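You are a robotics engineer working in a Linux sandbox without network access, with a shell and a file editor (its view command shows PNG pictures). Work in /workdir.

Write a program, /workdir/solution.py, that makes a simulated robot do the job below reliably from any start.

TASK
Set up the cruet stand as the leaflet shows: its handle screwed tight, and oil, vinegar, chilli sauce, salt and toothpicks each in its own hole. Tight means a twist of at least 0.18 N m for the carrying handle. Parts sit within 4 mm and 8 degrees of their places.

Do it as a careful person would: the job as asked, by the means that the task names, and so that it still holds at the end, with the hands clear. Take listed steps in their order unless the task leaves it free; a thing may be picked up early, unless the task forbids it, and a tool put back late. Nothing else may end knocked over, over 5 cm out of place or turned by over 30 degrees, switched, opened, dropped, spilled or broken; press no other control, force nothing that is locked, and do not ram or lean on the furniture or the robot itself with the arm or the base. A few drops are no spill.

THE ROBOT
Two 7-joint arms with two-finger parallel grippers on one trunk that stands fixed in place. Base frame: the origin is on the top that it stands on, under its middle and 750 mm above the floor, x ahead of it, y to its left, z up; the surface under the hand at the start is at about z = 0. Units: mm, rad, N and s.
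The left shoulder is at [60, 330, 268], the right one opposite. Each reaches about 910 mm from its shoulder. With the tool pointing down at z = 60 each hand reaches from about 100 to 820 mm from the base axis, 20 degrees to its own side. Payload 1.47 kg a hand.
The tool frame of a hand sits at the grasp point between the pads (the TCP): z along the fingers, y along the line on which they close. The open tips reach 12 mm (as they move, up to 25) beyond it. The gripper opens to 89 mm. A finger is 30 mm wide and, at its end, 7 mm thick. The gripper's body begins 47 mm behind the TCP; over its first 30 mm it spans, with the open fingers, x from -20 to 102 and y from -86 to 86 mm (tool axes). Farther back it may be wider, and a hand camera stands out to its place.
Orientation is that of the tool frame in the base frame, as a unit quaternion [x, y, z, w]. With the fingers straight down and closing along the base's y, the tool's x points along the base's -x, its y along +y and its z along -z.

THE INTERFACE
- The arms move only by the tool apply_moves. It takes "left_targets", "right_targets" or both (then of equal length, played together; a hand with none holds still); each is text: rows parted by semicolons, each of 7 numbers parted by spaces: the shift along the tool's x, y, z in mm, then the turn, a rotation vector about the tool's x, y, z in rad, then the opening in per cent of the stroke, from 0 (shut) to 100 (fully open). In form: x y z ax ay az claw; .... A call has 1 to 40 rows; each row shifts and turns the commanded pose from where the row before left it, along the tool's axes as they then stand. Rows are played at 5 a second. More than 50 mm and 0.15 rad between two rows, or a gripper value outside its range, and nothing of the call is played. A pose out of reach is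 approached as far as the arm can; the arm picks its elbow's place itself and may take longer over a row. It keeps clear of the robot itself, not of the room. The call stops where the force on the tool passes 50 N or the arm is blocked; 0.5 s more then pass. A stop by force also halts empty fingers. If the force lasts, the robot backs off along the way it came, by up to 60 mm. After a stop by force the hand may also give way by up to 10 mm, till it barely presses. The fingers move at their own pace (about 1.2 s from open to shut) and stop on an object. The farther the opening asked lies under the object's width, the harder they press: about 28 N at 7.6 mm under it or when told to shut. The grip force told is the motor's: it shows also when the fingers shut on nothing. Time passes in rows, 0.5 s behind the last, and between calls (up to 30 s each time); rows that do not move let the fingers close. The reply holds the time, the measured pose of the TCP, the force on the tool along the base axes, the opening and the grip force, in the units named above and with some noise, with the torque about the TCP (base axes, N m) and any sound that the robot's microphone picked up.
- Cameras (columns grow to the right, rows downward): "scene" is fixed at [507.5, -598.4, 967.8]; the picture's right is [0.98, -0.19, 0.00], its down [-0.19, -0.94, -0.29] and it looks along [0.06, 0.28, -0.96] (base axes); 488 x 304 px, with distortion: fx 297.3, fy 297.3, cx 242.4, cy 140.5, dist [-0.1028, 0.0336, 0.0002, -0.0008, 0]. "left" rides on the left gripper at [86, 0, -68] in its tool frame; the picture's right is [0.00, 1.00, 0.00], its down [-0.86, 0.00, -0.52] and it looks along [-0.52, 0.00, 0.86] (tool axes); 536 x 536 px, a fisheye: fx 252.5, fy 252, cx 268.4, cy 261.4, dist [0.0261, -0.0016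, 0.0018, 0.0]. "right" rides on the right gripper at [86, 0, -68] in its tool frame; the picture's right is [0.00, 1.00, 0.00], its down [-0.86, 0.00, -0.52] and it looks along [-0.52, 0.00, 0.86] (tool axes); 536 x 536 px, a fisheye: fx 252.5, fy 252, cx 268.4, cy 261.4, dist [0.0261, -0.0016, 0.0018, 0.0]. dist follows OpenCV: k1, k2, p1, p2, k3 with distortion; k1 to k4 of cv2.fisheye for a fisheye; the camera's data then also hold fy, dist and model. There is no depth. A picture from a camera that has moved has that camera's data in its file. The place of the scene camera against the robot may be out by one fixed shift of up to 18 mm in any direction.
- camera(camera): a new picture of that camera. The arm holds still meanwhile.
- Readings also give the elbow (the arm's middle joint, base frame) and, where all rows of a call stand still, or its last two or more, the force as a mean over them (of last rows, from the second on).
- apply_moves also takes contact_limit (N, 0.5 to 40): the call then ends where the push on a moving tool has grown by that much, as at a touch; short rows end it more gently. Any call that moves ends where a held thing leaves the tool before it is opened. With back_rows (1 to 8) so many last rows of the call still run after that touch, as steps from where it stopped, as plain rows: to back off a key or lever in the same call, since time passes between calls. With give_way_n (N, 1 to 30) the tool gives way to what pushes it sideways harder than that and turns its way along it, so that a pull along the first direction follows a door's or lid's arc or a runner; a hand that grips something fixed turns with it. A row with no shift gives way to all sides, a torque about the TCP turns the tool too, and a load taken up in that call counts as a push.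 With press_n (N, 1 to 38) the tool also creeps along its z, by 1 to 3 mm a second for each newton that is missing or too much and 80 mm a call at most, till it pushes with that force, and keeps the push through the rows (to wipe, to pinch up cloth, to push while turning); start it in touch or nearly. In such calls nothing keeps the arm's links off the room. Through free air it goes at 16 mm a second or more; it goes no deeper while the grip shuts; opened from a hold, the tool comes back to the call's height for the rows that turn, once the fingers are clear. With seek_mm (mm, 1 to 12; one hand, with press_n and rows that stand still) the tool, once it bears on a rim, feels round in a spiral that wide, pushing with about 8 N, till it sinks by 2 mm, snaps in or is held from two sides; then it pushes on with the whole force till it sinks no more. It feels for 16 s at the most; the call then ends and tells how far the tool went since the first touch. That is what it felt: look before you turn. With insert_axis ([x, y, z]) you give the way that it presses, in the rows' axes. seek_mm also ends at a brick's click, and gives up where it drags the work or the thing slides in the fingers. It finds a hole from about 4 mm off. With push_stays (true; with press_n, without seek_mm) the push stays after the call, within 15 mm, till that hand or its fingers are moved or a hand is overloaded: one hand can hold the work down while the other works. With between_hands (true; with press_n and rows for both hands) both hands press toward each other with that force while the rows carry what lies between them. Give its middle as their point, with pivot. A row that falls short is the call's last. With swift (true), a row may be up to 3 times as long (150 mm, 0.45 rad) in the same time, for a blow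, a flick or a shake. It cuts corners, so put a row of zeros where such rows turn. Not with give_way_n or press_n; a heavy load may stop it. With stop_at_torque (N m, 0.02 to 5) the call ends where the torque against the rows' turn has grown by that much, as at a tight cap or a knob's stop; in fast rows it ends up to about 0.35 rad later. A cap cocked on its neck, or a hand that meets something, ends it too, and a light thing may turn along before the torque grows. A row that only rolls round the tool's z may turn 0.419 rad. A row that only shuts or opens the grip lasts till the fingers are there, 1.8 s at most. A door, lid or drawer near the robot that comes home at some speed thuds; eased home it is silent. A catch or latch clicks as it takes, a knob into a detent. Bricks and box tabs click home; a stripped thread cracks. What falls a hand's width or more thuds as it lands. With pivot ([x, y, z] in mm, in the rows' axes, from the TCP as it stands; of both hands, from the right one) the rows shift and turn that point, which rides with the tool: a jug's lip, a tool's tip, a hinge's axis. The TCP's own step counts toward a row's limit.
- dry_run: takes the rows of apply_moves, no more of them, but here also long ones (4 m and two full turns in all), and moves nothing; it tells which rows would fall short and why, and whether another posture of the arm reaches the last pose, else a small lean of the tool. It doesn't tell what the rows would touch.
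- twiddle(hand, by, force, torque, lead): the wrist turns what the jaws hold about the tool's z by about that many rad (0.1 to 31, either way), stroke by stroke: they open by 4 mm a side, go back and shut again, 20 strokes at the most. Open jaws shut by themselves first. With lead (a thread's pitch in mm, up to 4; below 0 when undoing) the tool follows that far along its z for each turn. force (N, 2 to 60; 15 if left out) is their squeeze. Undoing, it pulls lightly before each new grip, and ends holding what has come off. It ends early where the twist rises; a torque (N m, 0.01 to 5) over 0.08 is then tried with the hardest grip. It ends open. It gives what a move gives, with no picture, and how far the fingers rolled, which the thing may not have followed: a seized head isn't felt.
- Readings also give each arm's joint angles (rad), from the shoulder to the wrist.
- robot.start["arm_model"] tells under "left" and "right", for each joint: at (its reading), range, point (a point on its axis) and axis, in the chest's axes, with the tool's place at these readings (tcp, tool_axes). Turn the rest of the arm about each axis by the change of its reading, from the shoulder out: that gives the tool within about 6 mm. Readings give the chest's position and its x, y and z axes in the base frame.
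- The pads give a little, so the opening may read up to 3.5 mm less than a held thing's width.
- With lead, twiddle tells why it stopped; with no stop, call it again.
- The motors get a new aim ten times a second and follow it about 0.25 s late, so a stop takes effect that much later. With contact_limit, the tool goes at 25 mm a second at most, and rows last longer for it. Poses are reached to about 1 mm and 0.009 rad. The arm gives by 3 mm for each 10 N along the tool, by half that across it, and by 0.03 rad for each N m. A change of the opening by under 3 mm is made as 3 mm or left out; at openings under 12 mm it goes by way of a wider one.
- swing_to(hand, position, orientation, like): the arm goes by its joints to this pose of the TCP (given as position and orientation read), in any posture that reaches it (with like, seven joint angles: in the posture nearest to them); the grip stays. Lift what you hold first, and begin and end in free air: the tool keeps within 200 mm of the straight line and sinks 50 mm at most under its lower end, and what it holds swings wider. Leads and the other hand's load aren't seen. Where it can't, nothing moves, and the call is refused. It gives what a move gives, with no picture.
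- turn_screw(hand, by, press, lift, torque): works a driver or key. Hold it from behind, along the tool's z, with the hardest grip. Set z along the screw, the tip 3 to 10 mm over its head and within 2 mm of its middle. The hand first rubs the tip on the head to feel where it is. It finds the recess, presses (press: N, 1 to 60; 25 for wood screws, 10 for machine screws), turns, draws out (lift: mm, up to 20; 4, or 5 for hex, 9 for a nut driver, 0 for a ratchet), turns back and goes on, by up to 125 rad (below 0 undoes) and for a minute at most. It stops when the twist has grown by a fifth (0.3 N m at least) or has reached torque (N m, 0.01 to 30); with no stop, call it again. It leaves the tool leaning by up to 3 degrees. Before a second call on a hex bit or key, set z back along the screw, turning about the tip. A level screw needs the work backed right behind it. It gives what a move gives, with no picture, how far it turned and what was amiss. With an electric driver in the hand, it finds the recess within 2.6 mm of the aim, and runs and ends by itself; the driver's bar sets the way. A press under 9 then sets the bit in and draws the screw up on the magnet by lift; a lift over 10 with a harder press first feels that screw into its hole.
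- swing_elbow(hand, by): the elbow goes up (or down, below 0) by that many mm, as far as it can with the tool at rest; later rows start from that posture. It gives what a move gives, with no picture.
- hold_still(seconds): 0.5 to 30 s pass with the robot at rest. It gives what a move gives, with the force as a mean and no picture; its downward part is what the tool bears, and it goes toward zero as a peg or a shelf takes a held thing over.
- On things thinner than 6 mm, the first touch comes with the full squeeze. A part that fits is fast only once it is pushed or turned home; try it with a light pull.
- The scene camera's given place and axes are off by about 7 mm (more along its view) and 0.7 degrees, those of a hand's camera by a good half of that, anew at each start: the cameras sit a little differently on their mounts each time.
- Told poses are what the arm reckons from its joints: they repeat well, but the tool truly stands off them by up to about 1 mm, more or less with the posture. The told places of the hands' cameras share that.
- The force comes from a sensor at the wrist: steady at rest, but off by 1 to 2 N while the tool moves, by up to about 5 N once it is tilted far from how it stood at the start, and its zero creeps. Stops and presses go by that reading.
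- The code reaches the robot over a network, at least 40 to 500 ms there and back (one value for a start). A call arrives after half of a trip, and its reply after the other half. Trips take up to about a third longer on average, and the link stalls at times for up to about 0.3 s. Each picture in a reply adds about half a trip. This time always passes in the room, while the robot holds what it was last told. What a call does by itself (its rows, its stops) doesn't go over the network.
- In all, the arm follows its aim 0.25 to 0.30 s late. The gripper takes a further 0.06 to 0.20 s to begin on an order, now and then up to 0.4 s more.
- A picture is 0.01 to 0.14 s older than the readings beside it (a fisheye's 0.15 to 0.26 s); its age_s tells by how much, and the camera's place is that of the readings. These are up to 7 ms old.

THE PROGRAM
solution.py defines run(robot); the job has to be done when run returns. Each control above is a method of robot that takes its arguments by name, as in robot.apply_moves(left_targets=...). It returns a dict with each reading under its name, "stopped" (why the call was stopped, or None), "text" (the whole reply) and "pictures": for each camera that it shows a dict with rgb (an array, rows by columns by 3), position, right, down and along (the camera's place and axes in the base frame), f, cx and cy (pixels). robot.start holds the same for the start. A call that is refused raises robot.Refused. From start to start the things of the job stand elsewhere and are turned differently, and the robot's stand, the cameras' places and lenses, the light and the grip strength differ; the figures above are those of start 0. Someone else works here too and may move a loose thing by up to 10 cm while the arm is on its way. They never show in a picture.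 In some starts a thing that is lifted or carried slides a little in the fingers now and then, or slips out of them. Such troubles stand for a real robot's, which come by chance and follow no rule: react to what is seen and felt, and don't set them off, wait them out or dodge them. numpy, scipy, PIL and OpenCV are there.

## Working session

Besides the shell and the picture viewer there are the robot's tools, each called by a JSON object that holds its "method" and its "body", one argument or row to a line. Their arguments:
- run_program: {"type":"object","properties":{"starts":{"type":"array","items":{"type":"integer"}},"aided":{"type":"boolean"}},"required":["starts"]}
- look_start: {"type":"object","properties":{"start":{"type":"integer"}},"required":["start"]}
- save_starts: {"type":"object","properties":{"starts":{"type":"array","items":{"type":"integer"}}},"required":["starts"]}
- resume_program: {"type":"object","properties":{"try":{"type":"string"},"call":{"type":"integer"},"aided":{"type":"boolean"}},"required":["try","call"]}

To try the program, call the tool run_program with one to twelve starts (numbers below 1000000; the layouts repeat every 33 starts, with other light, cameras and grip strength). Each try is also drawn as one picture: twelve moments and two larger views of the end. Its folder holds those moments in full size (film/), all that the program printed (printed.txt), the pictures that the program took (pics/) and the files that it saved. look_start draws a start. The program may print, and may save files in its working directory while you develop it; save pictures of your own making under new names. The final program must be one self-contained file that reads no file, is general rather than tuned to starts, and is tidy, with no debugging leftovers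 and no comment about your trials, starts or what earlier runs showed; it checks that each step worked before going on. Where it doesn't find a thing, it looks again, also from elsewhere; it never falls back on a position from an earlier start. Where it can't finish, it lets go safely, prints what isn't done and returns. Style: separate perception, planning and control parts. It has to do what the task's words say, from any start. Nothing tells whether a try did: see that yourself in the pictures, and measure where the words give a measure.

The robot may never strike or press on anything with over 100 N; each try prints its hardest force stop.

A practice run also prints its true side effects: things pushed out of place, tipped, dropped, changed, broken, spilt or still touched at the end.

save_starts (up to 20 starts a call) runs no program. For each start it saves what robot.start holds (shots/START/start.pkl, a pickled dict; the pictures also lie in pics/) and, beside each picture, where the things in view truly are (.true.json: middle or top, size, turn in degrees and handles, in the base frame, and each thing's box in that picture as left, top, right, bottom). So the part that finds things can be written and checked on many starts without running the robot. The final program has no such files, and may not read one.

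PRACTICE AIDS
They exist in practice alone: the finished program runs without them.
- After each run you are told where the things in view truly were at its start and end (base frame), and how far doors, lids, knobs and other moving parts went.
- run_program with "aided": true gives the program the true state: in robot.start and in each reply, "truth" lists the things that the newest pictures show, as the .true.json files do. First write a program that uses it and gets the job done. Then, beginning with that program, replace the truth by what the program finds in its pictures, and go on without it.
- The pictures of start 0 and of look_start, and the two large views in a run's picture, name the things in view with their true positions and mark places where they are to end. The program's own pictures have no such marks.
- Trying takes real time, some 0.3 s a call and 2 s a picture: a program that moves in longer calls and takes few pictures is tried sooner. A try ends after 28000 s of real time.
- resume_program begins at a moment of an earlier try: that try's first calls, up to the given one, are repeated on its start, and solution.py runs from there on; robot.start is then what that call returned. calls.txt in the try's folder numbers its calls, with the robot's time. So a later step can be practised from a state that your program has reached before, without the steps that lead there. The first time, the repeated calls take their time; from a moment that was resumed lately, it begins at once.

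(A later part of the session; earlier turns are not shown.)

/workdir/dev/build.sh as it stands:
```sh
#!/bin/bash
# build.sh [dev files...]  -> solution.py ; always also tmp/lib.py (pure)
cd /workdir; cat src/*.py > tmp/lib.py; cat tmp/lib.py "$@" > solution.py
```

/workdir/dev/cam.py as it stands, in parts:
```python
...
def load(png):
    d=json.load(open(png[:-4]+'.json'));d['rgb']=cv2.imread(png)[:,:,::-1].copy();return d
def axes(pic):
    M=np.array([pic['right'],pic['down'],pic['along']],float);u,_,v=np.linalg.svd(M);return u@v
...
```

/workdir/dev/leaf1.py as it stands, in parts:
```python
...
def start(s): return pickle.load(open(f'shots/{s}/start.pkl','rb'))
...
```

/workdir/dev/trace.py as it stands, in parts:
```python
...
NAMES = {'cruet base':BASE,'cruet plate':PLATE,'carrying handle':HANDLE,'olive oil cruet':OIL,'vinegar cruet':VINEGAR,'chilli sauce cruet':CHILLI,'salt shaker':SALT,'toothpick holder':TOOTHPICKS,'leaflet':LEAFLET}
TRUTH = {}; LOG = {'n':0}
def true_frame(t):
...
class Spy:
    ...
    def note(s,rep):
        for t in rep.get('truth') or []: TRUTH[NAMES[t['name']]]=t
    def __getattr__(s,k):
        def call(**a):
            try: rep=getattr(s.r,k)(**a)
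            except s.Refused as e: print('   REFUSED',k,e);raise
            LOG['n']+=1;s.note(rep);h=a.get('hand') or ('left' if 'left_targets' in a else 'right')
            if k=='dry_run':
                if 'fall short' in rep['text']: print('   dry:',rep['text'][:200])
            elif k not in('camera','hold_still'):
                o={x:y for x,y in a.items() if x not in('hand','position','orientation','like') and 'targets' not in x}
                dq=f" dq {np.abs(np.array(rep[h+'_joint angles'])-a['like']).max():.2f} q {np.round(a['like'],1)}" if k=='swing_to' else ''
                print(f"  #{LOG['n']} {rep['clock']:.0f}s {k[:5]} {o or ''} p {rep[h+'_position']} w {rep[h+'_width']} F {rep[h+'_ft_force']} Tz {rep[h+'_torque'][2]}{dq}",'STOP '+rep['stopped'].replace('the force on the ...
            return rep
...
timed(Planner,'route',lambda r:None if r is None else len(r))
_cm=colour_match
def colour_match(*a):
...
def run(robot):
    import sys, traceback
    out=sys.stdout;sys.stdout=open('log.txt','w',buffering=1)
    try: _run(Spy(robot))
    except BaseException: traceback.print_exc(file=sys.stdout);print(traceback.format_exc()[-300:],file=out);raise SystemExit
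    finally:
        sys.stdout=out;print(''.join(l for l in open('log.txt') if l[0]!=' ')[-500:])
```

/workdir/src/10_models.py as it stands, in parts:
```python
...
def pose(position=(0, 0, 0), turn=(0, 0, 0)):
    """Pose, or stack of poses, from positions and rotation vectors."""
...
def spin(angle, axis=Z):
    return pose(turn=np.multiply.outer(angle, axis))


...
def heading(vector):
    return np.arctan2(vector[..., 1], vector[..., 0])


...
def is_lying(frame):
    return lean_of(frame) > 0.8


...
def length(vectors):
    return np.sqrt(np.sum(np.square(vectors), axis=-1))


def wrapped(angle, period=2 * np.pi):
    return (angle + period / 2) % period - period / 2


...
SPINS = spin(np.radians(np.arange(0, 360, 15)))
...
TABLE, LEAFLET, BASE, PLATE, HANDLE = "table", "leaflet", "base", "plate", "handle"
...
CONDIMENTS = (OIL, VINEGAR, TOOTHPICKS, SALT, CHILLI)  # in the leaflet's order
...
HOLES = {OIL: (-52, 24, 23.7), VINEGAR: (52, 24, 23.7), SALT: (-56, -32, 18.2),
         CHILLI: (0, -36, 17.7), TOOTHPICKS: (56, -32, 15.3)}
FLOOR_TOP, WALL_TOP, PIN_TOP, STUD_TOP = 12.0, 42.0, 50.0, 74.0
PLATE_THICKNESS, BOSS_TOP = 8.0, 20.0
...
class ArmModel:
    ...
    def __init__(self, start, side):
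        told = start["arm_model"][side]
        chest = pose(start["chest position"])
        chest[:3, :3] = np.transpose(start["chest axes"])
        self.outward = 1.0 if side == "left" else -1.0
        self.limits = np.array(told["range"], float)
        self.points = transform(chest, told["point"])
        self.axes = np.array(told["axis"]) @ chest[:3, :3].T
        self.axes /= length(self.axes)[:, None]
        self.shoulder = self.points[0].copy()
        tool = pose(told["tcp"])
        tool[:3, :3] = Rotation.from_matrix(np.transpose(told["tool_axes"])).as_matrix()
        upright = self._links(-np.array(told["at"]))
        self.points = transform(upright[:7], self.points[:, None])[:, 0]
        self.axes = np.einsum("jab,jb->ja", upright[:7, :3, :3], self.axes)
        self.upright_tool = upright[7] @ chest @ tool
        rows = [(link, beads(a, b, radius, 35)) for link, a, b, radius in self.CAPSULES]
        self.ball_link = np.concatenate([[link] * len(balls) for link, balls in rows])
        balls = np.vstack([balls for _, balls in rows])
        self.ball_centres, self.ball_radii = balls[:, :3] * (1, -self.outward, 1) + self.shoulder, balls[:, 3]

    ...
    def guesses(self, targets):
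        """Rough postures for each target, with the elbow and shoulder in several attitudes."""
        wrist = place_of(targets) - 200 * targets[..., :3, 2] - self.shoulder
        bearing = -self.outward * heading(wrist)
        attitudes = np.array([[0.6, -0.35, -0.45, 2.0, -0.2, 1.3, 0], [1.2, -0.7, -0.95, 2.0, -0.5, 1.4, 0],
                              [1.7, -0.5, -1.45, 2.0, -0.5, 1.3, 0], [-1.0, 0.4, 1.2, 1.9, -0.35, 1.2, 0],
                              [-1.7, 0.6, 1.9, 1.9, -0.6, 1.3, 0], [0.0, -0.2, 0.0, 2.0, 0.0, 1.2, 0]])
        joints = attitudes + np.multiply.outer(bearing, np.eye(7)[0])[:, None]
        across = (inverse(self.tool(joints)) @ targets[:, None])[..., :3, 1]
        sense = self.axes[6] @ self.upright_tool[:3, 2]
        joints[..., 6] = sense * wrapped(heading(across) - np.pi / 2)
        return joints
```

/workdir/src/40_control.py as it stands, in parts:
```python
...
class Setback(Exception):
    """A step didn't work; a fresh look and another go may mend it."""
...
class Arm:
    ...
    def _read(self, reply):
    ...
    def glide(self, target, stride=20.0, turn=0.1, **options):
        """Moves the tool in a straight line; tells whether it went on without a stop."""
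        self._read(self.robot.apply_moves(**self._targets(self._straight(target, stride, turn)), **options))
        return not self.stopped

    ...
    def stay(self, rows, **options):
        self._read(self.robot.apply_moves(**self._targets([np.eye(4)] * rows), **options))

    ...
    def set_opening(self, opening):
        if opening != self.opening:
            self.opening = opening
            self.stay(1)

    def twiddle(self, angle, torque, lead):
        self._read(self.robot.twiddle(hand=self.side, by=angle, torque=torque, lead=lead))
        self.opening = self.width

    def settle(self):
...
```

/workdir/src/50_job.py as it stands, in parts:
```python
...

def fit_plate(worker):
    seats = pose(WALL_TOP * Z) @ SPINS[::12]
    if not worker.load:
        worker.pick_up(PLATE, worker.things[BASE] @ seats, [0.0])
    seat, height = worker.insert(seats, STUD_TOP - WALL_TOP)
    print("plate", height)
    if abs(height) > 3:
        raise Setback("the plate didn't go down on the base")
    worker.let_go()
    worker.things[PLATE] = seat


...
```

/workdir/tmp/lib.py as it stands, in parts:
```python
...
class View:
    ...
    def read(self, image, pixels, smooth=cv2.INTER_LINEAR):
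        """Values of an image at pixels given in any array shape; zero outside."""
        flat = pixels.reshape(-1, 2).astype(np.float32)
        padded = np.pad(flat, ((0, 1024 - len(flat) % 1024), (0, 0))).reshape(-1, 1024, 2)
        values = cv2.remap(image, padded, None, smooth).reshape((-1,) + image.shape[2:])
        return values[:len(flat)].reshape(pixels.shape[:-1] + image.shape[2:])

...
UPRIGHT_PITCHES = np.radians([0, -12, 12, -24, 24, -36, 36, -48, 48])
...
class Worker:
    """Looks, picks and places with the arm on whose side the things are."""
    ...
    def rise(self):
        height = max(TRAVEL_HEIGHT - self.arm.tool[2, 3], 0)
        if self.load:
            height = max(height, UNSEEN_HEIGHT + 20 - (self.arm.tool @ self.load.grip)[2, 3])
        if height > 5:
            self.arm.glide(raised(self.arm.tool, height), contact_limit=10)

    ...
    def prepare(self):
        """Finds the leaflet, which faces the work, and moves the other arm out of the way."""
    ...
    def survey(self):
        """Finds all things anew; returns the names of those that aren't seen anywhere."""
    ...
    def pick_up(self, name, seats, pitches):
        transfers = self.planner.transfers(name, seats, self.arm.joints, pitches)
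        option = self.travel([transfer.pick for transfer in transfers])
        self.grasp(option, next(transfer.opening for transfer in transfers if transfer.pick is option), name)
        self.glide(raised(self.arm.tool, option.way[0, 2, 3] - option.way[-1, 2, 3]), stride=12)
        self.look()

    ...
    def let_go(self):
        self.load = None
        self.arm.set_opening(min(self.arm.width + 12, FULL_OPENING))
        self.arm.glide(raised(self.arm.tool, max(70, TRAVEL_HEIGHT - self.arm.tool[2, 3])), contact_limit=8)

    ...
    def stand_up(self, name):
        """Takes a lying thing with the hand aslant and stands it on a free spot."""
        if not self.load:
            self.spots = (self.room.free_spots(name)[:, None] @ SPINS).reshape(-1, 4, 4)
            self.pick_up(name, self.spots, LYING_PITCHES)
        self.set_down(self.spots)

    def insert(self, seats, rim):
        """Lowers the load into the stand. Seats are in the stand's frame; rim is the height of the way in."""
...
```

```bash
cd /workdir && cat runs/017_start38/log.txt
```

```text
     [([482.0, -251.0, 37.0], -62.0), ([482.0, -251.0, 117.0], -73.0)]
shut 295.3 [483.0, -250.2, 170.2] w 27.9 24.2 F [-0.1, 0.4, -0.3] T [-0.07, -0.01, 0.0] q7 -0.007 None None []
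turn 296.6 [483.0, -250.2, 170.2] w 27.9 23.3 F [-0.3, 0.2, -0.1] T [-0.04, -0.01, 0.07] q7 0.035 None None []
   Tz [0.01, 0.0, 0.0, -0.01]
     [([482.0, -251.0, 37.0], -62.0), ([482.0, -251.0, 117.0], -75.0)]
turn 302.7 [483.0, -250.2, 170.3] w 27.9 24.1 F [-0.4, 0.0, -0.2] T [-0.02, -0.02, 0.11] q7 0.079 None None []
   Tz [0.05, 0.02, 0.01, -0.02]
     [([482.0, -251.0, 37.0], -62.0), ([482.0, -251.0, 117.0], -78.0)]
turn 308.8 [483.1, -250.3, 170.3] w 27.5 23.4 F [-0.2, 0.0, -0.2] T [-0.01, -0.01, 0.12] q7 0.12 None None []
   Tz [0.05, 0.03, 0.02, 0.0]
     [([482.0, -251.0, 37.0], -62.0), ([482.0, -251.0, 117.0], -80.0)]
turn 314.9 [483.0, -250.4, 170.3] w 27.5 23.8 F [0.0, 0.0, 0.0] T [-0.02, -0.02, 0.15] q7 0.161 None None []
   Tz [0.07, 0.04, 0.04, 0.03]
     [([482.0, -251.0, 37.0], -62.0), ([482.0, -251.0, 117.0], -82.0)]
turn 321.0 [482.9, -250.3, 170.4] w 27.5 24.2 F [0.1, -0.2, -0.4] T [0.01, 0.02, 0.15] q7 0.201 None None []
   Tz [0.06, 0.05, 0.04, 0.02]
     [([482.0, -251.0, 37.0], -62.0), ([482.0, -251.0, 117.0], -83.0)]
turn 327.0 [482.7, -250.3, 170.3] w 27.5 24.2 F [-0.2, -0.3, -0.2] T [0.04, 0.02, 0.17] q7 0.25 None None []
   Tz [0.09, 0.06, 0.07, 0.04]
     [([482.0, -251.0, 37.0], -63.0), ([482.0, -251.0, 117.0], -84.0)]
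turn 333.1 [482.5, -250.2, 170.3] w 27.5 23.8 F [-0.5, -0.2, -0.2] T [0.02, -0.01, 0.2] q7 0.298 None None []
   Tz [0.1, 0.06, 0.05, 0.04]
     [([482.0, -251.0, 37.0], -63.0), ([482.0, -251.0, 117.0], -86.0)]
turn 339.1 [482.5, -250.1, 170.3] w 27.5 23.5 F [-0.1, -0.5, -0.2] T [-0.01, -0.01, 0.22] q7 0.34 None None []
   Tz [0.11, 0.08, 0.06, 0.05]
     [([481.0, -251.0, 37.0], -64.0), ([481.0, -251.0, 117.0], -87.0)]
turn 345.2 [482.7, -250.0, 170.3] w 27.5 23.4 F [0.2, 0.2, -0.5] T [0.01, 0.02, 0.12] q7 0.382 None None []
   Tz [0.07, 0.05, 0.06, 0.04]
     [([482.0, -250.0, 37.0], -66.0), ([482.0, -250.0, 117.0], -89.0)]
turn 351.3 [483.4, -249.9, 170.3] w 27.5 23.8 F [0.2, 0.4, -0.5] T [0.03, 0.02, 0.1] q7 0.431 None None []
   Tz [0.06, 0.06, 0.04, 0.01]
     [([482.0, -250.0, 37.0], -67.0), ([482.0, -250.0, 117.0], -91.0)]
open 357.4 [482.9, -249.9, 170.0] w 44.9 0.1 F [-0.2, 0.1, -0.5] T [0.0, -0.03, -0.03] q7 0.44 None None []
     [([482.0, -250.0, 37.0], -67.0), ([482.0, -250.0, 117.0], -91.0)]
tw 366.3 [483.2, -249.7, 170.6] w 41.5 0.0 F [-0.1, 0.0, -0.6] T [0.01, -0.01, -0.02] q7 1.442 None 0.995 []
24, 2.272, -0.037, 0.929, 1.442]
right_elbow: [96.0, -321.9, 563.0]
chest position: [-0.1, -0.0, 267.9]
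chest axes: [[1.0, 0.0, 0.0], [0.0, 1.0, 0.0], [0.0, 0.0, 1.0]]
fingers rolled: 0.995
strokes: 1
     [([482.0, -249.0, 37.0], -110.0), ([482.0, -249.0, 117.0], -136.0)]
```

```bash
cd /workdir && cat > dev/e7.py <<'EOF'

def run(robot):
    import sys
    out=sys.stdout; sys.stdout=open('log.txt','w')
    def show(tag, rep):
        print(tag, rep['clock'], rep['right_position'], 'w', rep['right_width'], rep['right_grip_force'], 'F', rep['right_ft_force'], 'T', rep['right_torque'], 'q7', rep['right_joint angles'][6], rep['stopped'], rep.get('fingers rolled'), [l for l in rep['text'].split('\n') if 'sound' in l])
    def truth():
        rep = robot.camera(camera='scene')
        print('    ', [(t['centre'],t['yaw']) for t in rep['truth'] if t['name'] in ('cruet base','carrying handle')])
    truth()
    show('shut', robot.apply_moves(right_targets="0 0 0 0 0 0 0"))
    show('press', robot.apply_moves(right_targets=";".join(["0 0 0 0 0 0 0"]*3), press_n=6))
    for tq in (0.15,0.2,0.25,0.3,0.35,0.4):
        rep = robot.apply_moves(right_targets=";".join(["0 0 0 0 0 0.04 0"]*10), press_n=6, stop_at_torque=tq)
        show(f'turn {tq}', rep); truth()
        show('still',robot.hold_still(seconds=4))
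    show('open', robot.apply_moves(right_targets="0 0 0 0 0 0 50"))
    truth()
    sys.stdout.close(); sys.stdout=out
EOF
cat tmp/lib.py dev/e7.py > solution.py
```

```text
(no output)
```

{"method": "resume_program", "body": {
  "try": "015_start38",
  "call": 112,
  "aided": true
}}

```text
start 38: the program ran to its end; ended at 343 s after 23 calls; force stops 0; side effects: none; picture: runs/018_start38/film.png
truly, at the start (base frame, mm): cruet base middle [484.0, -249.0, 37.0], turned -61.0 degrees; cruet plate middle [267.0, -414.0, 10.0], turned -129.0 degrees; olive oil cruet middle [755.0, -282.0, 63.0], turned -174.0 degrees; vinegar cruet middle [672.0, -232.0, 63.0], turned 174.0 degrees; chilli sauce cruet middle [633.0, -356.0, 48.0], turned 122.0 degrees; salt shaker middle [436.0, -429.0, 35.0], turned -118.0 degrees; toothpick holder middle [637.0, -153.0, 38.0], turned 157.0 degrees; carrying handle middle [586.0, -421.0, 14.0], turned -31.0 degrees; leaflet middle [256.0, -76.0, 133.0], turned 61.0 degrees
truly, at the end (base frame, mm): cruet base middle [483.0, -247.0, 37.0], turned -65.0 degrees; cruet plate middle [484.0, -248.0, 52.0], turned -65.0 degrees; olive oil cruet middle [755.0, -282.0, 63.0], turned -174.0 degrees; vinegar cruet middle [672.0, -232.0, 63.0], turned 174.0 degrees; chilli sauce cruet middle [633.0, -356.0, 48.0], turned 122.0 degrees; salt shaker middle [436.0, -429.0, 35.0], turned -118.0 degrees; toothpick holder middle [637.0, -153.0, 38.0], turned 157.0 degrees; carrying handle middle [483.0, -247.0, 117.0], turned -92.0 degrees; leaflet middle [256.0, -76.0, 133.0], turned 61.0 degrees
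```

```bash
cd /workdir && cat runs/018_start38/log.txt
```

```text
     [([482.0, -251.0, 37.0], -62.0), ([482.0, -251.0, 117.0], -73.0)]
shut 295.3 [483.0, -250.2, 170.2] w 27.9 24.2 F [-0.1, 0.4, -0.3] T [-0.07, -0.01, 0.0] q7 -0.007 None None []
press 296.6 [483.0, -250.2, 170.2] w 27.9 23.6 F [-4.3, -0.5, 7.6] T [-0.07, 0.09, -0.01] q7 -0.007 None None []
turn 0.15 298.9 [483.5, -250.3, 170.1] w 27.5 24.2 F [-0.3, 0.4, -0.3] T [0.01, -0.04, -0.13] q7 0.136 stopped in row 5 (right hand): the torque grew by the amount asked; the commanded pose is now the measured one None []
     [([483.0, -251.0, 37.0], -62.0), ([482.0, -251.0, 117.0], -79.0)]
still 303.8 [483.5, -250.3, 170.1] w 27.5 23.7 F [0.2, 0.1, -0.3] T [0.0, 0.0, -0.04] q7 0.133 None None []
turn 0.2 305.5 [484.0, -250.4, 170.1] w 27.5 23.7 F [0.1, 0.4, -0.1] T [-0.06, 0.0, -0.07] q7 0.229 stopped in row 4 (right hand): the torque grew by the amount asked; the commanded pose is now the measured one None []
     [([482.0, -251.0, 37.0], -62.0), ([482.0, -251.0, 117.0], -82.0)]
still 310.3 [484.0, -250.4, 170.1] w 27.5 24.2 F [0.1, 0.1, -0.2] T [-0.01, 0.03, -0.05] q7 0.227 None None []
turn 0.25 311.9 [484.8, -250.6, 170.1] w 27.5 23.9 F [-0.1, 0.2, -0.2] T [0.07, -0.01, -0.2] q7 0.311 stopped in row 3 (right hand): the torque grew by the amount asked; the commanded pose is now the measured one None []
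     [([482.0, -251.0, 37.0], -62.0), ([482.0, -251.0, 117.0], -85.0)]
still 316.8 [484.8, -250.5, 170.1] w 27.5 23.4 F [-0.3, 0.0, -0.3] T [0.05, -0.01, -0.05] q7 0.305 None None []
turn 0.3 318.4 [485.7, -250.7, 170.1] w 27.5 23.6 F [-0.4, 0.0, 0.0] T [-0.01, 0.01, -0.11] q7 0.396 stopped in row 3 (right hand): the torque grew by the amount asked; the commanded pose is now the measured one None []
     [([483.0, -251.0, 37.0], -62.0), ([483.0, -251.0, 117.0], -87.0)]
still 323.2 [485.7, -250.7, 170.1] w 27.5 24.5 F [-0.2, 0.1, -0.5] T [0.03, -0.01, -0.04] q7 0.393 None None []
turn 0.35 327.5 [486.8, -251.6, 169.3] w 27.9 23.6 F [-1.2, -2.8, 6.1] T [-0.04, 0.02, 0.22] q7 0.785 None None []
     [([483.0, -250.0, 37.0], -63.0), ([483.0, -250.0, 117.0], -89.0)]
still 332.4 [486.8, -251.6, 169.3] w 27.9 24.0 F [-1.4, -2.5, 6.0] T [-0.05, 0.0, 0.07] q7 0.791 None None []
turn 0.4 335.5 [486.5, -251.0, 166.6] w 27.9 23.6 F [-1.1, -1.1, 5.2] T [0.0, 0.0, 0.19] q7 1.18 None None []
     [([483.0, -247.0, 37.0], -65.0), ([483.0, -247.0, 117.0], -92.0)]
still 340.4 [486.5, -251.0, 166.6] w 27.9 24.2 F [-1.0, -0.8, 5.1] T [-0.01, 0.02, 0.06] q7 1.183 None None []
open 342.2 [486.5, -251.0, 166.6] w 44.5 0.0 F [0.1, 0.1, -0.4] T [-0.01, 0.02, -0.02] q7 1.183 None None []
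     [([483.0, -247.0, 37.0], -65.0), ([483.0, -247.0, 117.0], -92.0)]
```

```bash
cd /workdir && python3 - <<'EOF'
import re
p='src/50_job.py'; s=open(p).read()
a=s.index('def fit_plate'); 
s=s[:a]+'''THREAD_PITCH = 1.5
TIGHT = 0.18  # N m


def fit_plate(worker):
    seats = pose(WALL_TOP * Z) @ SPINS[::12]
    if not worker.load:
        worker.pick_up(PLATE, worker.things[BASE] @ seats, [0.0])
    seat, height = worker.insert(seats, STUD_TOP - WALL_TOP)
    print(" plate", height)
    if abs(height) > 3:
        raise Setback("the plate didn't go down on the base")
    worker.let_go()
    worker.things[PLATE] = seat


def screw_handle(worker):
    seats = pose(BOSS_TOP * Z) @ SPINS
    if not worker.load:
        worker.pick_up(HANDLE, worker.things[PLATE] @ seats, [0.0])
    seat, height = worker.insert(seats, STUD_TOP - WALL_TOP - BOSS_TOP)
    print(" handle", height)
    if height > 8:
        raise Setback("the handle didn't go onto the stud")
    arm = worker.arm
    worker.load = None
    worker.things[HANDLE] = seat
    rolled = 0
    for _ in range(3):
        rolled += arm.twiddle(4 * np.pi, 0.06, THREAD_PITCH)
        if arm.stopped:
            break
    print(" rolled", rolled)
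    arm.glide(arm.tool @ spin(arm.model.roll_to(arm.joints, -0.8)), turn=0.14)
    arm.set_opening(0)
    arm.stay(2, press_n=6)
    twists = []
    for _ in range(3):
        arm.glide(arm.tool @ spin(0.4), turn=0.05, press_n=6, stop_at_torque=0.38)
        twists.append(arm.torque[2])
        if arm.stopped:
            break
    print(" twists", twists)
    worker.let_go()


def place_condiment(worker, name):
    seats = pose((*HOLES[name][:2], FLOOR_TOP - WALL_TOP)) @ SPINS
    if not worker.load:
        worker.pick_up(name, worker.things[PLATE] @ seats, UPRIGHT_PITCHES)
    seat, height = worker.insert(seats, WALL_TOP + PLATE_THICKNESS - FLOOR_TOP)
    print("", name, height)
    if abs(height) > 3:
        raise Setback(f"the {name} didn't go down into its hole")
    worker.let_go()
    worker.things[name] = seat


def install(worker, name):
    if name != PLATE and is_lying(worker.origin if worker.load else worker.things[name]):
        worker.stand_up(name)
    if name == PLATE:
        fit_plate(worker)
    elif name == HANDLE:
        screw_handle(worker)
    else:
        place_condiment(worker, name)
    worker.tracker.assembled.append(name)


def run(robot):
    worker = Worker(robot)
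    worker.prepare()
    for attempt in range(6):
        try:
            worker.rise()
            if worker.room.floor > 0:
                missing = worker.survey()
                if missing: print("missing", missing); return
            for name in (PLATE, HANDLE) + CONDIMENTS:
                if name not in worker.tracker.assembled:
                    install(worker, name)
            return
        except Setback as setback:
            print("Setback:", setback)
'''
open(p,'w').write(s)
p='src/40_control.py'; s=open(p).read()
s=s.replace('''        self._read(self.robot.twiddle(hand=self.side, by=angle, torque=torque, lead=lead))
        self.opening = self.width
''','''        """Spins what is between the fingers; returns how far they rolled."""
        reply = self.robot.twiddle(hand=self.side, by=angle, torque=torque, lead=lead)
        self._read(reply)
        self.opening = self.width
        return abs(float(reply["fingers rolled"]))
''')
open(p,'w').write(s)
p='src/10_models.py'; s=open(p).read()
s=s.replace('''        sense = self.axes[6] @ self.upright_tool[:3, 2]
        joints[..., 6] = sense * wrapped(heading(across) - np.pi / 2)
''','''        joints[..., 6] = self.roll_sense * wrapped(heading(across) - np.pi / 2)
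''')
s=s.replace('''        rows = [(link, beads''','''        self.roll_sense = np.sign(self.axes[6] @ self.upright_tool[:3, 2])
        rows = [(link, beads''')
open(p,'w').write(s)
p='src/50_job.py'; s=open(p).read()
s=s.replace("arm.model.roll_to(arm.joints, -0.8)","-0.8 - arm.model.roll_sense * arm.joints[6]")
open(p,'w').write(s)
p='dev/trace.py'; s=open(p).read()
s=s.replace('''        for t in rep.get('truth') or []: TRUTH[NAMES[t['name']]]=t
''','''        for t in rep.get('truth') or []:
            n=NAMES[t['name']];o=TRUTH.get(n)
            if o and n!=HELD[0] and n!=HELD[1] and length(np.subtract(o['centre'],t['centre']))>12: print(f" JUMP {n} {o['centre']} -> {t['centre']} tilt {t['tilt']} held {HELD}")
            TRUTH[n]=t
''')
s=s.replace("TRUTH = {}; LOG","HELD=[None,None];TRUTH = {}; LOG")
s=s.replace("w {rep[h+'_width']} F","w {rep[h+'_width']}/{rep[h+'_grip_force']:.0f} F")
s=s.replace('''_cm=colour_match''','''def named(cls,name):
    f=getattr(cls,name)
    @functools.wraps(f)
    def g(self,*a,**k):
        print(f" == {name}",*[x for x in a if isinstance(x,str)]);r=f(self,*a,**k)
        if name=='grasp': HELD[:]=[self.load.name,HELD[0]]
        return r
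    setattr(cls,name,g)
for _n in 'survey pick_up grasp carry lower let_go set_down insert'.split(): named(Worker,_n)
_cm=colour_match''')
s=s.replace("        sys.stdout=out;print(","        print(' FINAL',{n:(t['centre'],t['yaw'],t['tilt']) for n,t in TRUTH.items()})\n        sys.stdout=out;print(")
open(p,'w').write(s)
EOF
dev/build.sh dev/trace.py; python3 -c "
import pickle;s=pickle.load(open('shots/0/start.pkl','rb'));print(s['arm_model']['right']['range'])"
```

```text
[[-3.05433, 3.05433], [-2.02458, 2.05949], [-3.05433, 3.05433], [-0.05236, 3.15905], [-3.05433, 3.05433], [-1.65806, 3.10669], [-3.05433, 3.05433]]
```

{"method": "run_program", "body": {
  "starts": [51,52,53,54],
  "aided": true
}}

```text
start 51: the program ran to its end; ended at 465 s after 208 calls; force stops 0; side effects: cr oil is still touched; picture: runs/019_start51/film.png
truly, at the start (base frame, mm): cruet base middle [499.0, 242.0, 37.0], turned -42.0 degrees; cruet plate middle [675.0, 160.0, 10.0], turned 45.0 degrees; olive oil cruet middle [373.0, 547.0, 63.0], turned -39.0 degrees; vinegar cruet middle [305.0, 418.0, 63.0], turned 45.0 degrees; chilli sauce cruet middle [370.0, 650.0, 48.0], turned -117.0 degrees; salt shaker middle [261.0, 480.0, 35.0], turned 77.0 degrees; toothpick holder middle [546.0, 490.0, 38.0], turned 55.0 degrees; carrying handle middle [566.0, 384.0, 14.0], turned 147.0 degrees; leaflet middle [308.0, 57.0, 133.0], turned 130.0 degrees
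truly, at the end (base frame, mm): cruet base middle [500.0, 248.0, 37.0], turned -66.0 degrees; cruet plate middle [501.0, 248.0, 52.0], turned -66.0 degrees; olive oil cruet middle [502.0, 306.0, 77.0], turned -134.0 degrees; vinegar cruet middle [305.0, 418.0, 63.0], turned 45.0 degrees; chilli sauce cruet middle [370.0, 650.0, 48.0], turned -117.0 degrees; salt shaker middle [261.0, 480.0, 35.0], turned 77.0 degrees; toothpick holder middle [546.0, 490.0, 38.0], turned 55.0 degrees; carrying handle middle [500.0, 248.0, 117.0], turned -40.0 degrees; leaflet middle [308.0, 57.0, 133.0], turned 130.0 degrees
Setback: the plate is no longer where it was
Setback: the oil didn't go down into its hole
Setback: the oil didn't go down into its hole
Setback: the oil didn't go down into its hole
Setback: the oil didn't go down into its hole
Setback: the oil didn't go down into its hole

start 52: the program ran to its end; ended at 522 s after 212 calls; force stops 0; side effects: cr oil is still touched; picture: runs/019_start52/film.png
truly, at the start (base frame, mm): cruet base middle [525.0, -293.0, 37.0], turned -129.0 degrees; cruet plate middle [314.0, -403.0, 10.0], turned 148.0 degrees; olive oil cruet middle [647.0, -104.0, 63.0], turned -167.0 degrees; vinegar cruet middle [701.0, -202.0, 63.0], turned 47.0 degrees; chilli sauce cruet middle [447.0, -182.0, 48.0], turned -119.0 degrees; salt shaker middle [609.0, -380.0, 35.0], turned -130.0 degrees; toothpick holder middle [513.0, -94.0, 38.0], turned 151.0 degrees; carrying handle middle [389.0, -562.0, 14.0], turned 73.0 degrees; leaflet middle [227.0, -71.0, 133.0], turned 46.0 degrees
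truly, at the end (base frame, mm): cruet base middle [523.0, -287.0, 37.0], turned -135.0 degrees; cruet plate middle [523.0, -287.0, 52.0], turned -135.0 degrees; olive oil cruet middle [574.0, -268.0, 77.0], turned 29.0 degrees; vinegar cruet middle [701.0, -202.0, 63.0], turned 47.0 degrees; chilli sauce cruet middle [447.0, -182.0, 48.0], turned -119.0 degrees; salt shaker middle [609.0, -380.0, 35.0], turned -130.0 degrees; toothpick holder middle [513.0, -94.0, 38.0], turned 151.0 degrees; carrying handle middle [523.0, -287.0, 117.0], turned -108.0 degrees; leaflet middle [227.0, -71.0, 133.0], turned 46.0 degrees
Setback: the plate is no longer where it was
Setback: the oil didn't go down into its hole
Setback: the oil didn't go down into its hole
Setback: the oil didn't go down into its hole
Setback: the oil didn't go down into its hole
Setback: the oil didn't go down into its hole

start 53: the program ran to its end; ended at 190 s after 97 calls; force stops 0; side effects: none; picture: runs/019_start53/film.png
truly, at the start (base frame, mm): cruet base middle [374.0, 342.0, 37.0], turned 141.0 degrees; cruet plate middle [658.0, 263.0, 10.0], turned -8.0 degrees; olive oil cruet middle [227.0, 434.0, 63.0], turned -173.0 degrees; vinegar cruet middle [332.0, 538.0, 63.0], turned 154.0 degrees; chilli sauce cruet middle [346.0, 625.0, 48.0], turned -95.0 degrees; salt shaker middle [499.0, 470.0, 35.0], turned 38.0 degrees; toothpick holder middle [433.0, 501.0, 38.0], turned -115.0 degrees; carrying handle middle [426.0, 595.0, 14.0], turned -170.0 degrees; leaflet middle [298.0, 53.0, 133.0], turned 124.0 degrees
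truly, at the end (base frame, mm): cruet base middle [374.0, 342.0, 37.0], turned 141.0 degrees; cruet plate middle [375.0, 341.0, 52.0], turned -39.0 degrees; olive oil cruet middle [227.0, 434.0, 63.0], turned -173.0 degrees; vinegar cruet middle [332.0, 538.0, 63.0], turned 154.0 degrees; chilli sauce cruet middle [346.0, 625.0, 48.0], turned -95.0 degrees; salt shaker middle [499.0, 470.0, 35.0], turned 38.0 degrees; toothpick holder middle [433.0, 501.0, 38.0], turned -115.0 degrees; carrying handle middle [426.0, 595.0, 14.0], turned -170.0 degrees; leaflet middle [298.0, 53.0, 133.0], turned 124.0 degrees
Setback: the plate has shifted too far in the fingers
Setback: the plate has shifted too far in the fingers
Setback: the plate has shifted too far in the fingers
Setback: the plate has shifted too far in the fingers
Setback: the plate has shifted too far in the fingers
Setback: no clear way was found

start 54: the program ran to its end; ended at 62 s after 31 calls; force stops 0; side effects: none; picture: runs/019_start54/film.png
truly, at the start (base frame, mm): cruet base middle [397.0, -396.0, 37.0], turned 152.0 degrees; cruet plate middle [205.0, -517.0, 10.0], turned 79.0 degrees; olive oil cruet middle [597.0, -374.0, 63.0], turned 4.0 degrees; vinegar cruet middle [666.0, -296.0, 63.0], turned -56.0 degrees; chilli sauce cruet middle [481.0, -279.0, 48.0], turned -29.0 degrees; salt shaker middle [501.0, -163.0, 35.0], turned -86.0 degrees; toothpick holder middle [474.0, -546.0, 38.0], turned -115.0 degrees; carrying handle middle [578.0, -505.0, 14.0], turned 23.0 degrees; leaflet middle [276.0, -101.0, 133.0], turned 43.0 degrees
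truly, at the end (base frame, mm): cruet base middle [397.0, -396.0, 37.0], turned 152.0 degrees; cruet plate middle [205.0, -517.0, 10.0], turned 79.0 degrees; olive oil cruet middle [597.0, -374.0, 63.0], turned 4.0 degrees; vinegar cruet middle [666.0, -296.0, 63.0], turned -56.0 degrees; chilli sauce cruet middle [481.0, -279.0, 48.0], turned -29.0 degrees; salt shaker middle [501.0, -163.0, 35.0], turned -86.0 degrees; toothpick holder middle [474.0, -546.0, 38.0], turned -115.0 degrees; carrying handle middle [578.0, -505.0, 14.0], turned 23.0 degrees; leaflet middle [276.0, -101.0, 133.0], turned 43.0 degrees
Setback: no clear way was found
Setback: no clear way was found
Setback: no clear way was found
Setback: no clear way was found
Setback: no clear way was found
Setback: no clear way was found
```

```bash
cd /workdir && sed -n '/== pick_up handle/,$p' runs/019_start51/log.txt | cut -c1-220 | sed -n '20,110p'
```

```text
  #74 143s swing  p [467.9, 534.8, 188.2] w 28.1/27 F [0.4, -0.6, -1.4] Tz -0.07 dq 0.06 q [ 1.6 -1.2 -2.1  1.5  0.2  1.8 -2. ]  
 fit43 handle: [467.  517.1  94.2] yaw -89.8 lean 0.6 moved [-0.5 -0.9 -0.6] sup 0.75/97 err [-0.8 -0.5  0.2] truetilt 0
  #78 148s apply {'contact_limit': 6} p [467.9, 535.7, 109.3] w 28.1/28 F [0.4, -0.3, -1.4] Tz -0.08  
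 fit49 handle: [468.  516.9  14.7] yaw -90.1 lean 0.4 moved [ 0.  -0.2 -0.5] sup 0.81/96 err [-0.4 -0.3 -0.3] truetilt 1
  #81 150s apply {'contact_limit': 6} p [468.1, 537.2, 109.6] w 28.1/28 F [0.4, -0.3, -1.5] Tz -0.09  
 == lower
  #82 153s apply {'contact_limit': 4} p [468.5, 535.4, 94.1] w 28.1/28 F [0.3, -0.6, -0.2] Tz -0.09 STOP stopped in row 8 (left hand): touch; the commanded pose now lies on th 
 == let_go
  #83 154s apply  p [468.5, 535.4, 94.0] w 40.3/0 F [0.4, -0.2, -0.7] Tz -0.08  
  #84 158s apply {'contact_limit': 8} p [468.2, 535.7, 180.7] w 40.3/0 F [0.3, -0.2, -0.9] Tz -0.06  
 == pick_up handle
 transfers 0.3s [(3.2, 0, 57), (3.2, 0, 57)]
 route 0.0s 1
  #85 160s swing  p [467.7, 523.3, 193.9] w 40.3/0 F [0.3, -0.2, -0.1] Tz -0.03 dq 0.02 q [ 1.4 -0.9 -1.7  1.8 -0.2  1.4 -1.4]  
  #86 161s swing  p [467.8, 517.1, 180.6] w 40.3/0 F [-0.4, 0.0, 0.0] Tz 0.0 dq 0.03 q [ 1.2 -0.5 -1.5  2.2 -0.6  1.1 -0.8]  
 == grasp handle
  #88 162s apply  p [468.5, 516.9, 179.5] w 57.2/0 F [-0.2, -0.1, -0.1] Tz -0.01  
 fit55 handle: [468.  516.    0.1] yaw -90.0 lean 0.0 moved [ 0.2 -1.1  0.1] sup 0.86/106 err [-0.1 -0.   0.1] truetilt 0
  #91 166s apply {'contact_limit': 8} p [467.3, 515.7, 151.8] w 57.2/0 F [-0.1, -0.2, 0.0] Tz -0.01  
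 fit61 handle: [468.2 516.1   0.1] yaw -90.0 lean 0.1 moved [0.2 0.1 0.1] sup 0.79/114 err [0.1 0.1 0.1] truetilt 0
  #94 169s apply {'contact_limit': 6} p [468.2, 515.8, 107.4] w 57.2/0 F [-0.1, -0.2, -0.1] Tz -0.01  
  #95 171s apply  p [468.0, 515.9, 107.0] w 27.6/28 F [-0.3, -0.3, 0.1] Tz -0.01  
  #96 173s apply  p [467.9, 516.2, 181.1] w 27.6/28 F [-0.1, -0.1, -0.8] Tz -0.01  
 fit67 handle: [468.2 515.5  74. ] yaw -89.9 lean 0.4 moved [-0.2 -0.5  0.1] sup 0.78/108 err [-0.1 -0.2 -0. ] truetilt 0
 == insert
 == carry
 route 0.0s 1
  #99 176s swing  p [500.0, 241.6, 263.5] w 27.6/28 F [-0.2, 0.2, -0.5] Tz -0.01 dq 0.02 q [ 1.7 -0.4 -1.3  2.  -0.4  1.3 -1.7]  
 fit73 handle: [500.2 241.7 156.9] yaw -176.3 lean 0.2 moved [-0.1 -0.4  0.1] sup 0.87/106 err [ 0.  -0.3 -0.1] truetilt 0
 fit74 plate: [500.4 241.3  41.7] yaw -41.8 lean 0.1 moved [ 0.8 -0.4 -0.3] sup 0.93/344 err [ 0.4 -0.7 -0.3] truetilt 0
  #103 181s apply {'contact_limit': 6} p [500.2, 240.7, 188.2] w 27.6/28 F [-0.2, -0.1, -0.6] Tz -0.01  
 fit76 handle: [500.3 241.   82. ] yaw -176.9 lean 0.2 moved [0.1 0.3 0.2] sup 0.88/104 err [ 0.1 -0.1  1. ] truetilt 0
 fit77 plate: [500.2 241.8  41.6] yaw -41.8 lean 0.1 moved [-0.2  0.5 -0. ] sup 0.88/330 err [ 0.2 -0.2 -0.4] truetilt 0
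  #106 184s apply {'contact_limit': 6} p [500.9, 241.7, 188.5] w 27.6/28 F [-0.1, -0.2, -0.6] Tz -0.01  
 == lower
  #107 186s apply {'contact_limit': 4} p [500.2, 242.0, 174.1] w 27.6/28 F [-0.2, 0.1, -2.1] Tz -0.02 STOP stopped in row 8 (left hand): touch; the commanded pose now lies on th 
  #108 187s apply {'contact_limit': 4} p [501.3, 241.8, 174.2] w 27.6/28 F [1.1, -0.4, -0.6] Tz -0.01 STOP stopped in row 2 (left hand): touch; the commanded pose now lies on th 
 handle 6.141290088439575
  #109 240s twidd {'by': 12.566370614359172, 'torque': 0.06, 'lead': 1.5} p [500.6, 246.7, 172.5] w 41.6/0 F [0.0, -0.1, 0.1] Tz 0.0  
  #110 293s twidd {'by': 12.566370614359172, 'torque': 0.06, 'lead': 1.5} p [500.0, 247.7, 171.3] w 41.6/0 F [-0.1, -0.1, 0.1] Tz 0.0  
  #111 314s twidd {'by': 12.566370614359172, 'torque': 0.06, 'lead': 1.5} p [500.0, 247.6, 171.4] w 41.6/0 F [0.0, -0.1, -0.1] Tz 0.0 STOP the twist at the wrist rose to the torque asked for 
 rolled 25.324
  #112 315s apply  p [500.0, 247.6, 171.4] w 41.6/0 F [0.0, -0.2, -0.1] Tz 0.0  
  #113 316s apply  p [500.0, 247.6, 171.3] w 27.6/28 F [-0.1, -0.1, 0.0] Tz 0.02  
  #114 317s apply {'press_n': 6} p [500.0, 247.6, 171.3] w 27.6/28 F [-4.3, 0.7, 7.8] Tz 0.01  
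  #115 321s apply {'press_n': 6, 'stop_at_torque': 0.38} p [501.1, 247.9, 171.1] w 27.6/28 F [-1.0, 0.6, 6.1] Tz 0.31  
  #116 323s apply {'press_n': 6, 'stop_at_torque': 0.38} p [501.3, 247.5, 170.1] w 27.6/28 F [0.6, -1.4, 4.8] Tz 0.28  
  #117 325s apply {'press_n': 6, 'stop_at_torque': 0.38} p [501.4, 247.2, 169.5] w 27.6/28 F [-1.1, -1.2, 6.0] Tz 0.35  
 twists [np.float64(0.31), np.float64(0.28), np.float64(0.35)]
 == let_go
  #118 327s apply  p [501.3, 247.2, 169.4] w 39.5/0 F [-0.1, -0.2, -0.1] Tz 0.0  
  #119 330s apply {'contact_limit': 8} p [500.3, 247.8, 236.8] w 39.5/0 F [-0.1, -0.3, -0.1] Tz 0.0  
 == pick_up oil
 transfers 0.4s [(3.5, 0, 52), (3.5, 0, 52)]
 route 0.0s 1
  #120 333s swing  p [374.2, 546.3, 195.0] w 39.5/0 F [-0.2, -0.2, -0.1] Tz 0.0 dq 0.01 q [-0.  -0.3 -0.6  2.4 -0.2  1.  -0.5]  
 == grasp oil
  #122 335s apply  p [373.3, 546.5, 194.7] w 51.5/0 F [-0.1, -0.1, -0.2] Tz 0.01  
 fit80 oil: [373.4 547.    0. ] yaw 0.1 lean 0.1 moved [ 0.5 -0.3  0.1] sup 0.69/128 err [ 0.5 -0.  -1.2] truetilt 0
  #125 338s apply {'contact_limit': 8} p [373.1, 547.1, 169.9] w 51.5/0 F [0.0, -0.3, -0.1] Tz 0.01  
 fit85 oil: [373.2 547.2   0.2] yaw 0.1 lean 0.1 moved [-0.2  0.2  0.2] sup 0.77/131 err [ 0.2  0.2 -1.1] truetilt 0
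  #128 341s apply {'contact_limit': 6} p [373.2, 548.1, 124.9] w 51.5/0 F [-0.2, -0.2, -0.2] Tz 0.0  
  #129 343s apply  p [373.2, 547.7, 125.1] w 21.6/28 F [-0.2, -0.5, 0.1] Tz 0.01  
  #130 345s apply  p [373.0, 548.1, 195.9] w 21.6/28 F [0.0, -0.1, -1.7] Tz -0.01  
 fit90 oil: [373.  547.5  71.6] yaw 0.1 lean 0.6 moved [0.7 0.2 1. ] sup 0.76/110 err [0.6 0.3 0.3] truetilt 0
 == insert
 == carry
 route 0.0s 1
  #133 348s swing  p [477.4, 294.6, 231.2] w 21.6/28 F [0.1, -0.4, -1.4] Tz 0.0 dq 0.01 q [ 0.1 -0.2 -0.   2.2  0.   1.1 -1.2]  
 fit95 oil: [477.2 293.7 107.1] yaw -72.4 lean 0.2 moved [-0.3 -0.5  0.4] sup 0.75/108 err [ 0.5 -1.3  0.8] truetilt 1
 fit96 plate: [500.7 241.1  41.6] yaw -41.1 lean 0.1 moved [ 0.5 -0.7 -0. ] sup 0.19/242 err [-0.3 -6.9 -0.4] truetilt 0
 fit97 plate: [500.8 247.8  41.7] yaw -66.0 lean 0.5 moved [ 0.1  0.  -0.6] sup 0.92/229 err [-0.3 -0.3 -0.3] truetilt 0
Setback: the plate is no longer where it was
  #137 352s apply {'contact_limit': 10} p [477.3, 295.7, 278.2] w 21.6/28 F [-0.3, -0.3, -1.7] Tz 0.0  
 == survey
 route 0.0s 1
  #138 354s swing  p [360.3, 446.0, 332.7] w 21.6/28 F [-0.1, 0.1, -1.3] Tz 0.02 dq 0.01 q [ 0.7 -0.7 -0.8  2.1 -0.4  1.7 -2.3]  
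 route 0.0s 1
  #141 358s swing  p [471.6, 383.4, 374.8] w 21.6/28 F [-0.1, -0.3, -1.5] Tz 0.01 dq 0.01 q [ 0.7 -0.2 -0.7  1.7 -0.   1.6 -2.2]  
  #142 359s swing  p [604.3, 282.8, 332.3] w 21.6/29 F [-0.3, 0.1, -1.8] Tz 0.02 dq 0.01 q [ 0.6  0.3 -0.7  1.4  0.3  1.6 -2.1]  
 route 0.0s 1
  #145 364s swing  p [701.2, 123.6, 334.4] w 21.6/28 F [0.1, -0.3, -1.7] Tz 0.01 dq 0.04 q [ 0.6  0.6 -0.6  1.2  0.6  1.3 -1. ]  
 route 0.0s 1
  #148 367s swing  p [674.0, 194.7, 335.0] w 21.6/28 F [-0.1, -0.2, -1.8] Tz -0.03 dq 0.01 q [ 0.8  0.3 -0.6  1.5  0.   1.   0.5]  
 route 0.0s 1
  #151 370s swing  p [510.6, 492.7, 332.8] w 21.6/28 F [-0.1, -0.3, -1.6] Tz 0.0 dq 0.02 q [ 0.7 -0.2 -0.9  1.9 -0.1  1.2 -0. ]  
 fit98 plate: [500.9 247.7  41.5] yaw -66.0 lean 0.4 moved [ 0.1 -0.1 -0.2] sup 0.85/1187 err [-0.1 -0.4 -0.5] truetilt 0
 fit99 vinegar: [304.8 417.7  -0. ] yaw -0.3 lean 0.0 moved [ 0.1 -0.  -0. ] sup 0.72/415 err [-0.1 -0.3 -1.3] truetilt 0
 fit100 chilli sauce: [369.3 650.4   0.1] yaw 1.5 lean 0.1 moved [0.1 0.1 0. ] sup 0.80/585 err [-0.6  0.4 -1.2] truetilt 0
 fit101 toothpicks: [545.8 490.4   0.4] yaw -0.2 lean 0.0 moved [ 0.1  0.  -0.1] sup 0.88/325 err [-0.2  0.4  0.4] truetilt 0
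 fit102 salt: [259.9 480.    0.1] yaw 0.1 lean 0.0 moved [ 0. -0. -0.] sup 0.77/293 err [-1.   0.   0.1] truetilt 0
```

```bash
cd /workdir && sed -n '/== pick_up oil/,$p' runs/019_start51/log.txt | cut -c1-220 | sed -n '48,75p'; grep -E "JUMP|twist|rolled|^ (plate|handle|oil) " runs/019_start5[1-4]/log.txt | cut -c1-200; sed -n '/== pick_up oil/,$p' runs/019_start52/log.txt | cut -c1-220 | grep -A6 "== lower" | head -20
```

```text
 fit107 oil: [502.1 305.1  57.5] yaw -95.8 lean 0.6 moved [ 0.2  0.1 -0.2] sup 0.79/89 err [-0.5 -0.7  0.2] truetilt 1
 fit108 plate: [500.6 247.8  41.4] yaw -65.9 lean 0.4 moved [-0.  -0.1  0.1] sup 0.92/233 err [-0.5 -0.3 -0.6] truetilt 0
  #161 382s apply {'contact_limit': 6} p [501.9, 306.2, 181.1] w 21.6/28 F [-0.2, -0.2, -1.4] Tz 0.02  
 == lower
  #162 386s apply {'contact_limit': 4} p [501.9, 305.7, 139.0] w 21.6/28 F [-0.5, -0.2, 0.0] Tz 0.02 STOP stopped in row 19 (left hand): touch; the commanded pose now lies on t 
  #163 388s apply {'contact_limit': 4} p [501.6, 305.8, 139.0] w 21.6/28 F [-0.6, -0.2, 0.4] Tz 0.03 STOP stopped in row 3 (left hand): touch; the commanded pose now lies on th 
 oil 3.5902379588001487
Setback: the oil didn't go down into its hole
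  #164 394s apply {'contact_limit': 10} p [501.1, 305.7, 279.2] w 21.6/28 F [-0.1, -0.2, -1.6] Tz 0.0  
 == insert
 == carry
 route 0.1s 2
  #165 395s swing  p [485.4, 312.5, 283.8] w 21.6/28 F [0.0, -0.1, -1.6] Tz 0.01 dq 0.01 q [ 0.6 -0.2 -0.6  2.1 -0.1  1.3 -1.5]  
  #166 396s swing  p [501.5, 306.4, 229.9] w 21.6/28 F [-0.5, -0.3, -1.8] Tz 0.01 dq 0.01 q [ 0.6 -0.1 -0.6  2.1 -0.1  1.1 -1.6]  
 fit111 oil: [501.3 306.1 107. ] yaw -95.7 lean 0.8 moved [0.1 0.1 0.3] sup 0.69/109 err [ 0.  -0.8  0.7] truetilt 0
 fit112 plate: [500.9 247.8  41.3] yaw -66.0 lean 0.4 moved [ 0.3  0.1 -0.1] sup 0.93/242 err [-0.2 -0.2 -0.7] truetilt 0
 fit114 toothpicks: [546.2 490.9   0.4] yaw -0.2 lean 0.0 moved [0.5 0.5 0. ] sup 0.38/53 err [0.2 0.8 0.4] truetilt 0
  #170 400s apply {'contact_limit': 6} p [501.7, 306.4, 180.8] w 21.6/28 F [0.1, -0.3, -1.7] Tz 0.01  
 fit115 oil: [501.9 304.   57.3] yaw -95.8 lean 0.6 moved [-0.1 -0.2 -0.4] sup 0.77/88 err [-0.5 -0.4  0.1] truetilt 1
 fit116 plate: [500.5 247.8  41.5] yaw -66.0 lean 0.4 moved [-0.4 -0.   0.2] sup 0.94/233 err [-0.5 -0.3 -0.5] truetilt 0
  #173 402s apply {'contact_limit': 6} p [501.4, 305.5, 182.0] w 21.6/28 F [0.0, -0.2, -1.7] Tz 0.01  
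 == lower
  #174 407s apply {'contact_limit': 4} p [501.7, 306.1, 139.3] w 21.6/28 F [-0.2, -0.1, -0.1] Tz 0.02 STOP stopped in row 20 (left hand): touch; the commanded pose now lies on t 
  #175 408s apply {'contact_limit': 4} p [502.1, 306.1, 139.2] w 21.6/28 F [-0.4, -0.5, 0.1] Tz 0.0 STOP stopped in row 3 (left hand): touch; the commanded pose now lies on th 
 oil 3.5225641405067556
Setback: the oil didn't go down into its hole
  #176 414s apply {'contact_limit': 10} p [500.1, 306.1, 278.8] w 21.6/28 F [0.1, -0.4, -1.7] Tz 0.01  
 == insert
runs/019_start51/log.txt: plate -0.08842115962544028
runs/019_start51/log.txt: handle 6.141290088439575
runs/019_start51/log.txt:  #111 314s twidd {'by': 12.566370614359172, 'torque': 0.06, 'lead': 1.5} p [500.0, 247.6, 171.4] w 41.6/0 F [0.0, -0.1, -0.1] Tz 0.0 STOP the twist at the wrist rose to the t
runs/019_start51/log.txt: rolled 25.324
runs/019_start51/log.txt: twists [np.float64(0.31), np.float64(0.28), np.float64(0.35)]
runs/019_start51/log.txt: oil 3.5902379588001487
runs/019_start51/log.txt: oil 3.5225641405067556
runs/019_start51/log.txt: oil 3.4951238232755806
runs/019_start51/log.txt: oil 3.4388724775535557
runs/019_start51/log.txt: oil 3.655410895087286
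runs/019_start52/log.txt: plate 0.5536234712433981
runs/019_start52/log.txt: handle 6.066654488935555
runs/019_start52/log.txt:  #106 327s twidd {'by': 12.566370614359172, 'torque': 0.06, 'lead': 1.5} p [524.1, -288.5, 171.5] w 41.6/0 F [-0.1, -0.2, -0.3] Tz -0.01 STOP the twist at the wrist rose to t
runs/019_start52/log.txt: rolled 24.347
runs/019_start52/log.txt: twists [np.float64(0.33), np.float64(0.35), np.float64(0.38)]
runs/019_start52/log.txt: oil 5.397686106512886
runs/019_start52/log.txt: oil 4.831108717797743
runs/019_start52/log.txt: oil 4.723495659660102
runs/019_start52/log.txt: oil 4.905244689729383
runs/019_start52/log.txt: oil 4.87563468126654
runs/019_start53/log.txt: plate -0.011213767812520814
 == lower
  #166 434s apply {'contact_limit': 4} p [577.4, -268.4, 139.4] w 21.6/28 F [-0.2, -0.2, 0.5] Tz 0.01 STOP stopped in row 19 (right hand): touch; the commanded pose now lies on  
  #167 435s apply {'contact_limit': 4} p [576.7, -267.6, 139.4] w 21.6/27 F [-0.1, 0.3, 0.3] Tz 0.0 STOP stopped in row 3 (right hand): touch; the commanded pose now lies on t 
 oil 5.397686106512886
Setback: the oil didn't go down into its hole
  #168 441s apply {'contact_limit': 10} p [577.2, -267.8, 277.3] w 21.6/28 F [-0.4, 0.1, -1.5] Tz 0.0  
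 == insert
--
 == lower
  #177 455s apply {'contact_limit': 4} p [576.3, -267.9, 139.3] w 21.6/28 F [-0.2, 0.2, 0.2] Tz 0.01 STOP stopped in row 19 (right hand): touch; the commanded pose now lies on  
  #178 457s apply {'contact_limit': 4} p [576.3, -267.5, 139.3] w 21.6/28 F [-0.1, -0.1, 0.5] Tz 0.01 STOP stopped in row 3 (right hand): touch; the commanded pose now lies on t 
 oil 4.831108717797743
Setback: the oil didn't go down into its hole
  #179 463s apply {'contact_limit': 10} p [575.4, -268.3, 277.1] w 21.6/28 F [-0.3, 0.1, -1.8] Tz 0.01  
 == insert
--
 == lower
  #188 477s apply {'contact_limit': 4} p [578.2, -267.5, 139.2] w 21.6/28 F [0.0, 0.4, 0.5] Tz 0.01 STOP stopped in row 20 (right hand): touch; the commanded pose now lies on  
  #189 479s apply {'contact_limit': 4} p [577.7, -267.4, 139.2] w 21.6/28 F [0.0, 0.2, 0.4] Tz 0.01 STOP stopped in row 3 (right hand): touch; the commanded pose now lies on t 
 oil 4.723495659660102
```

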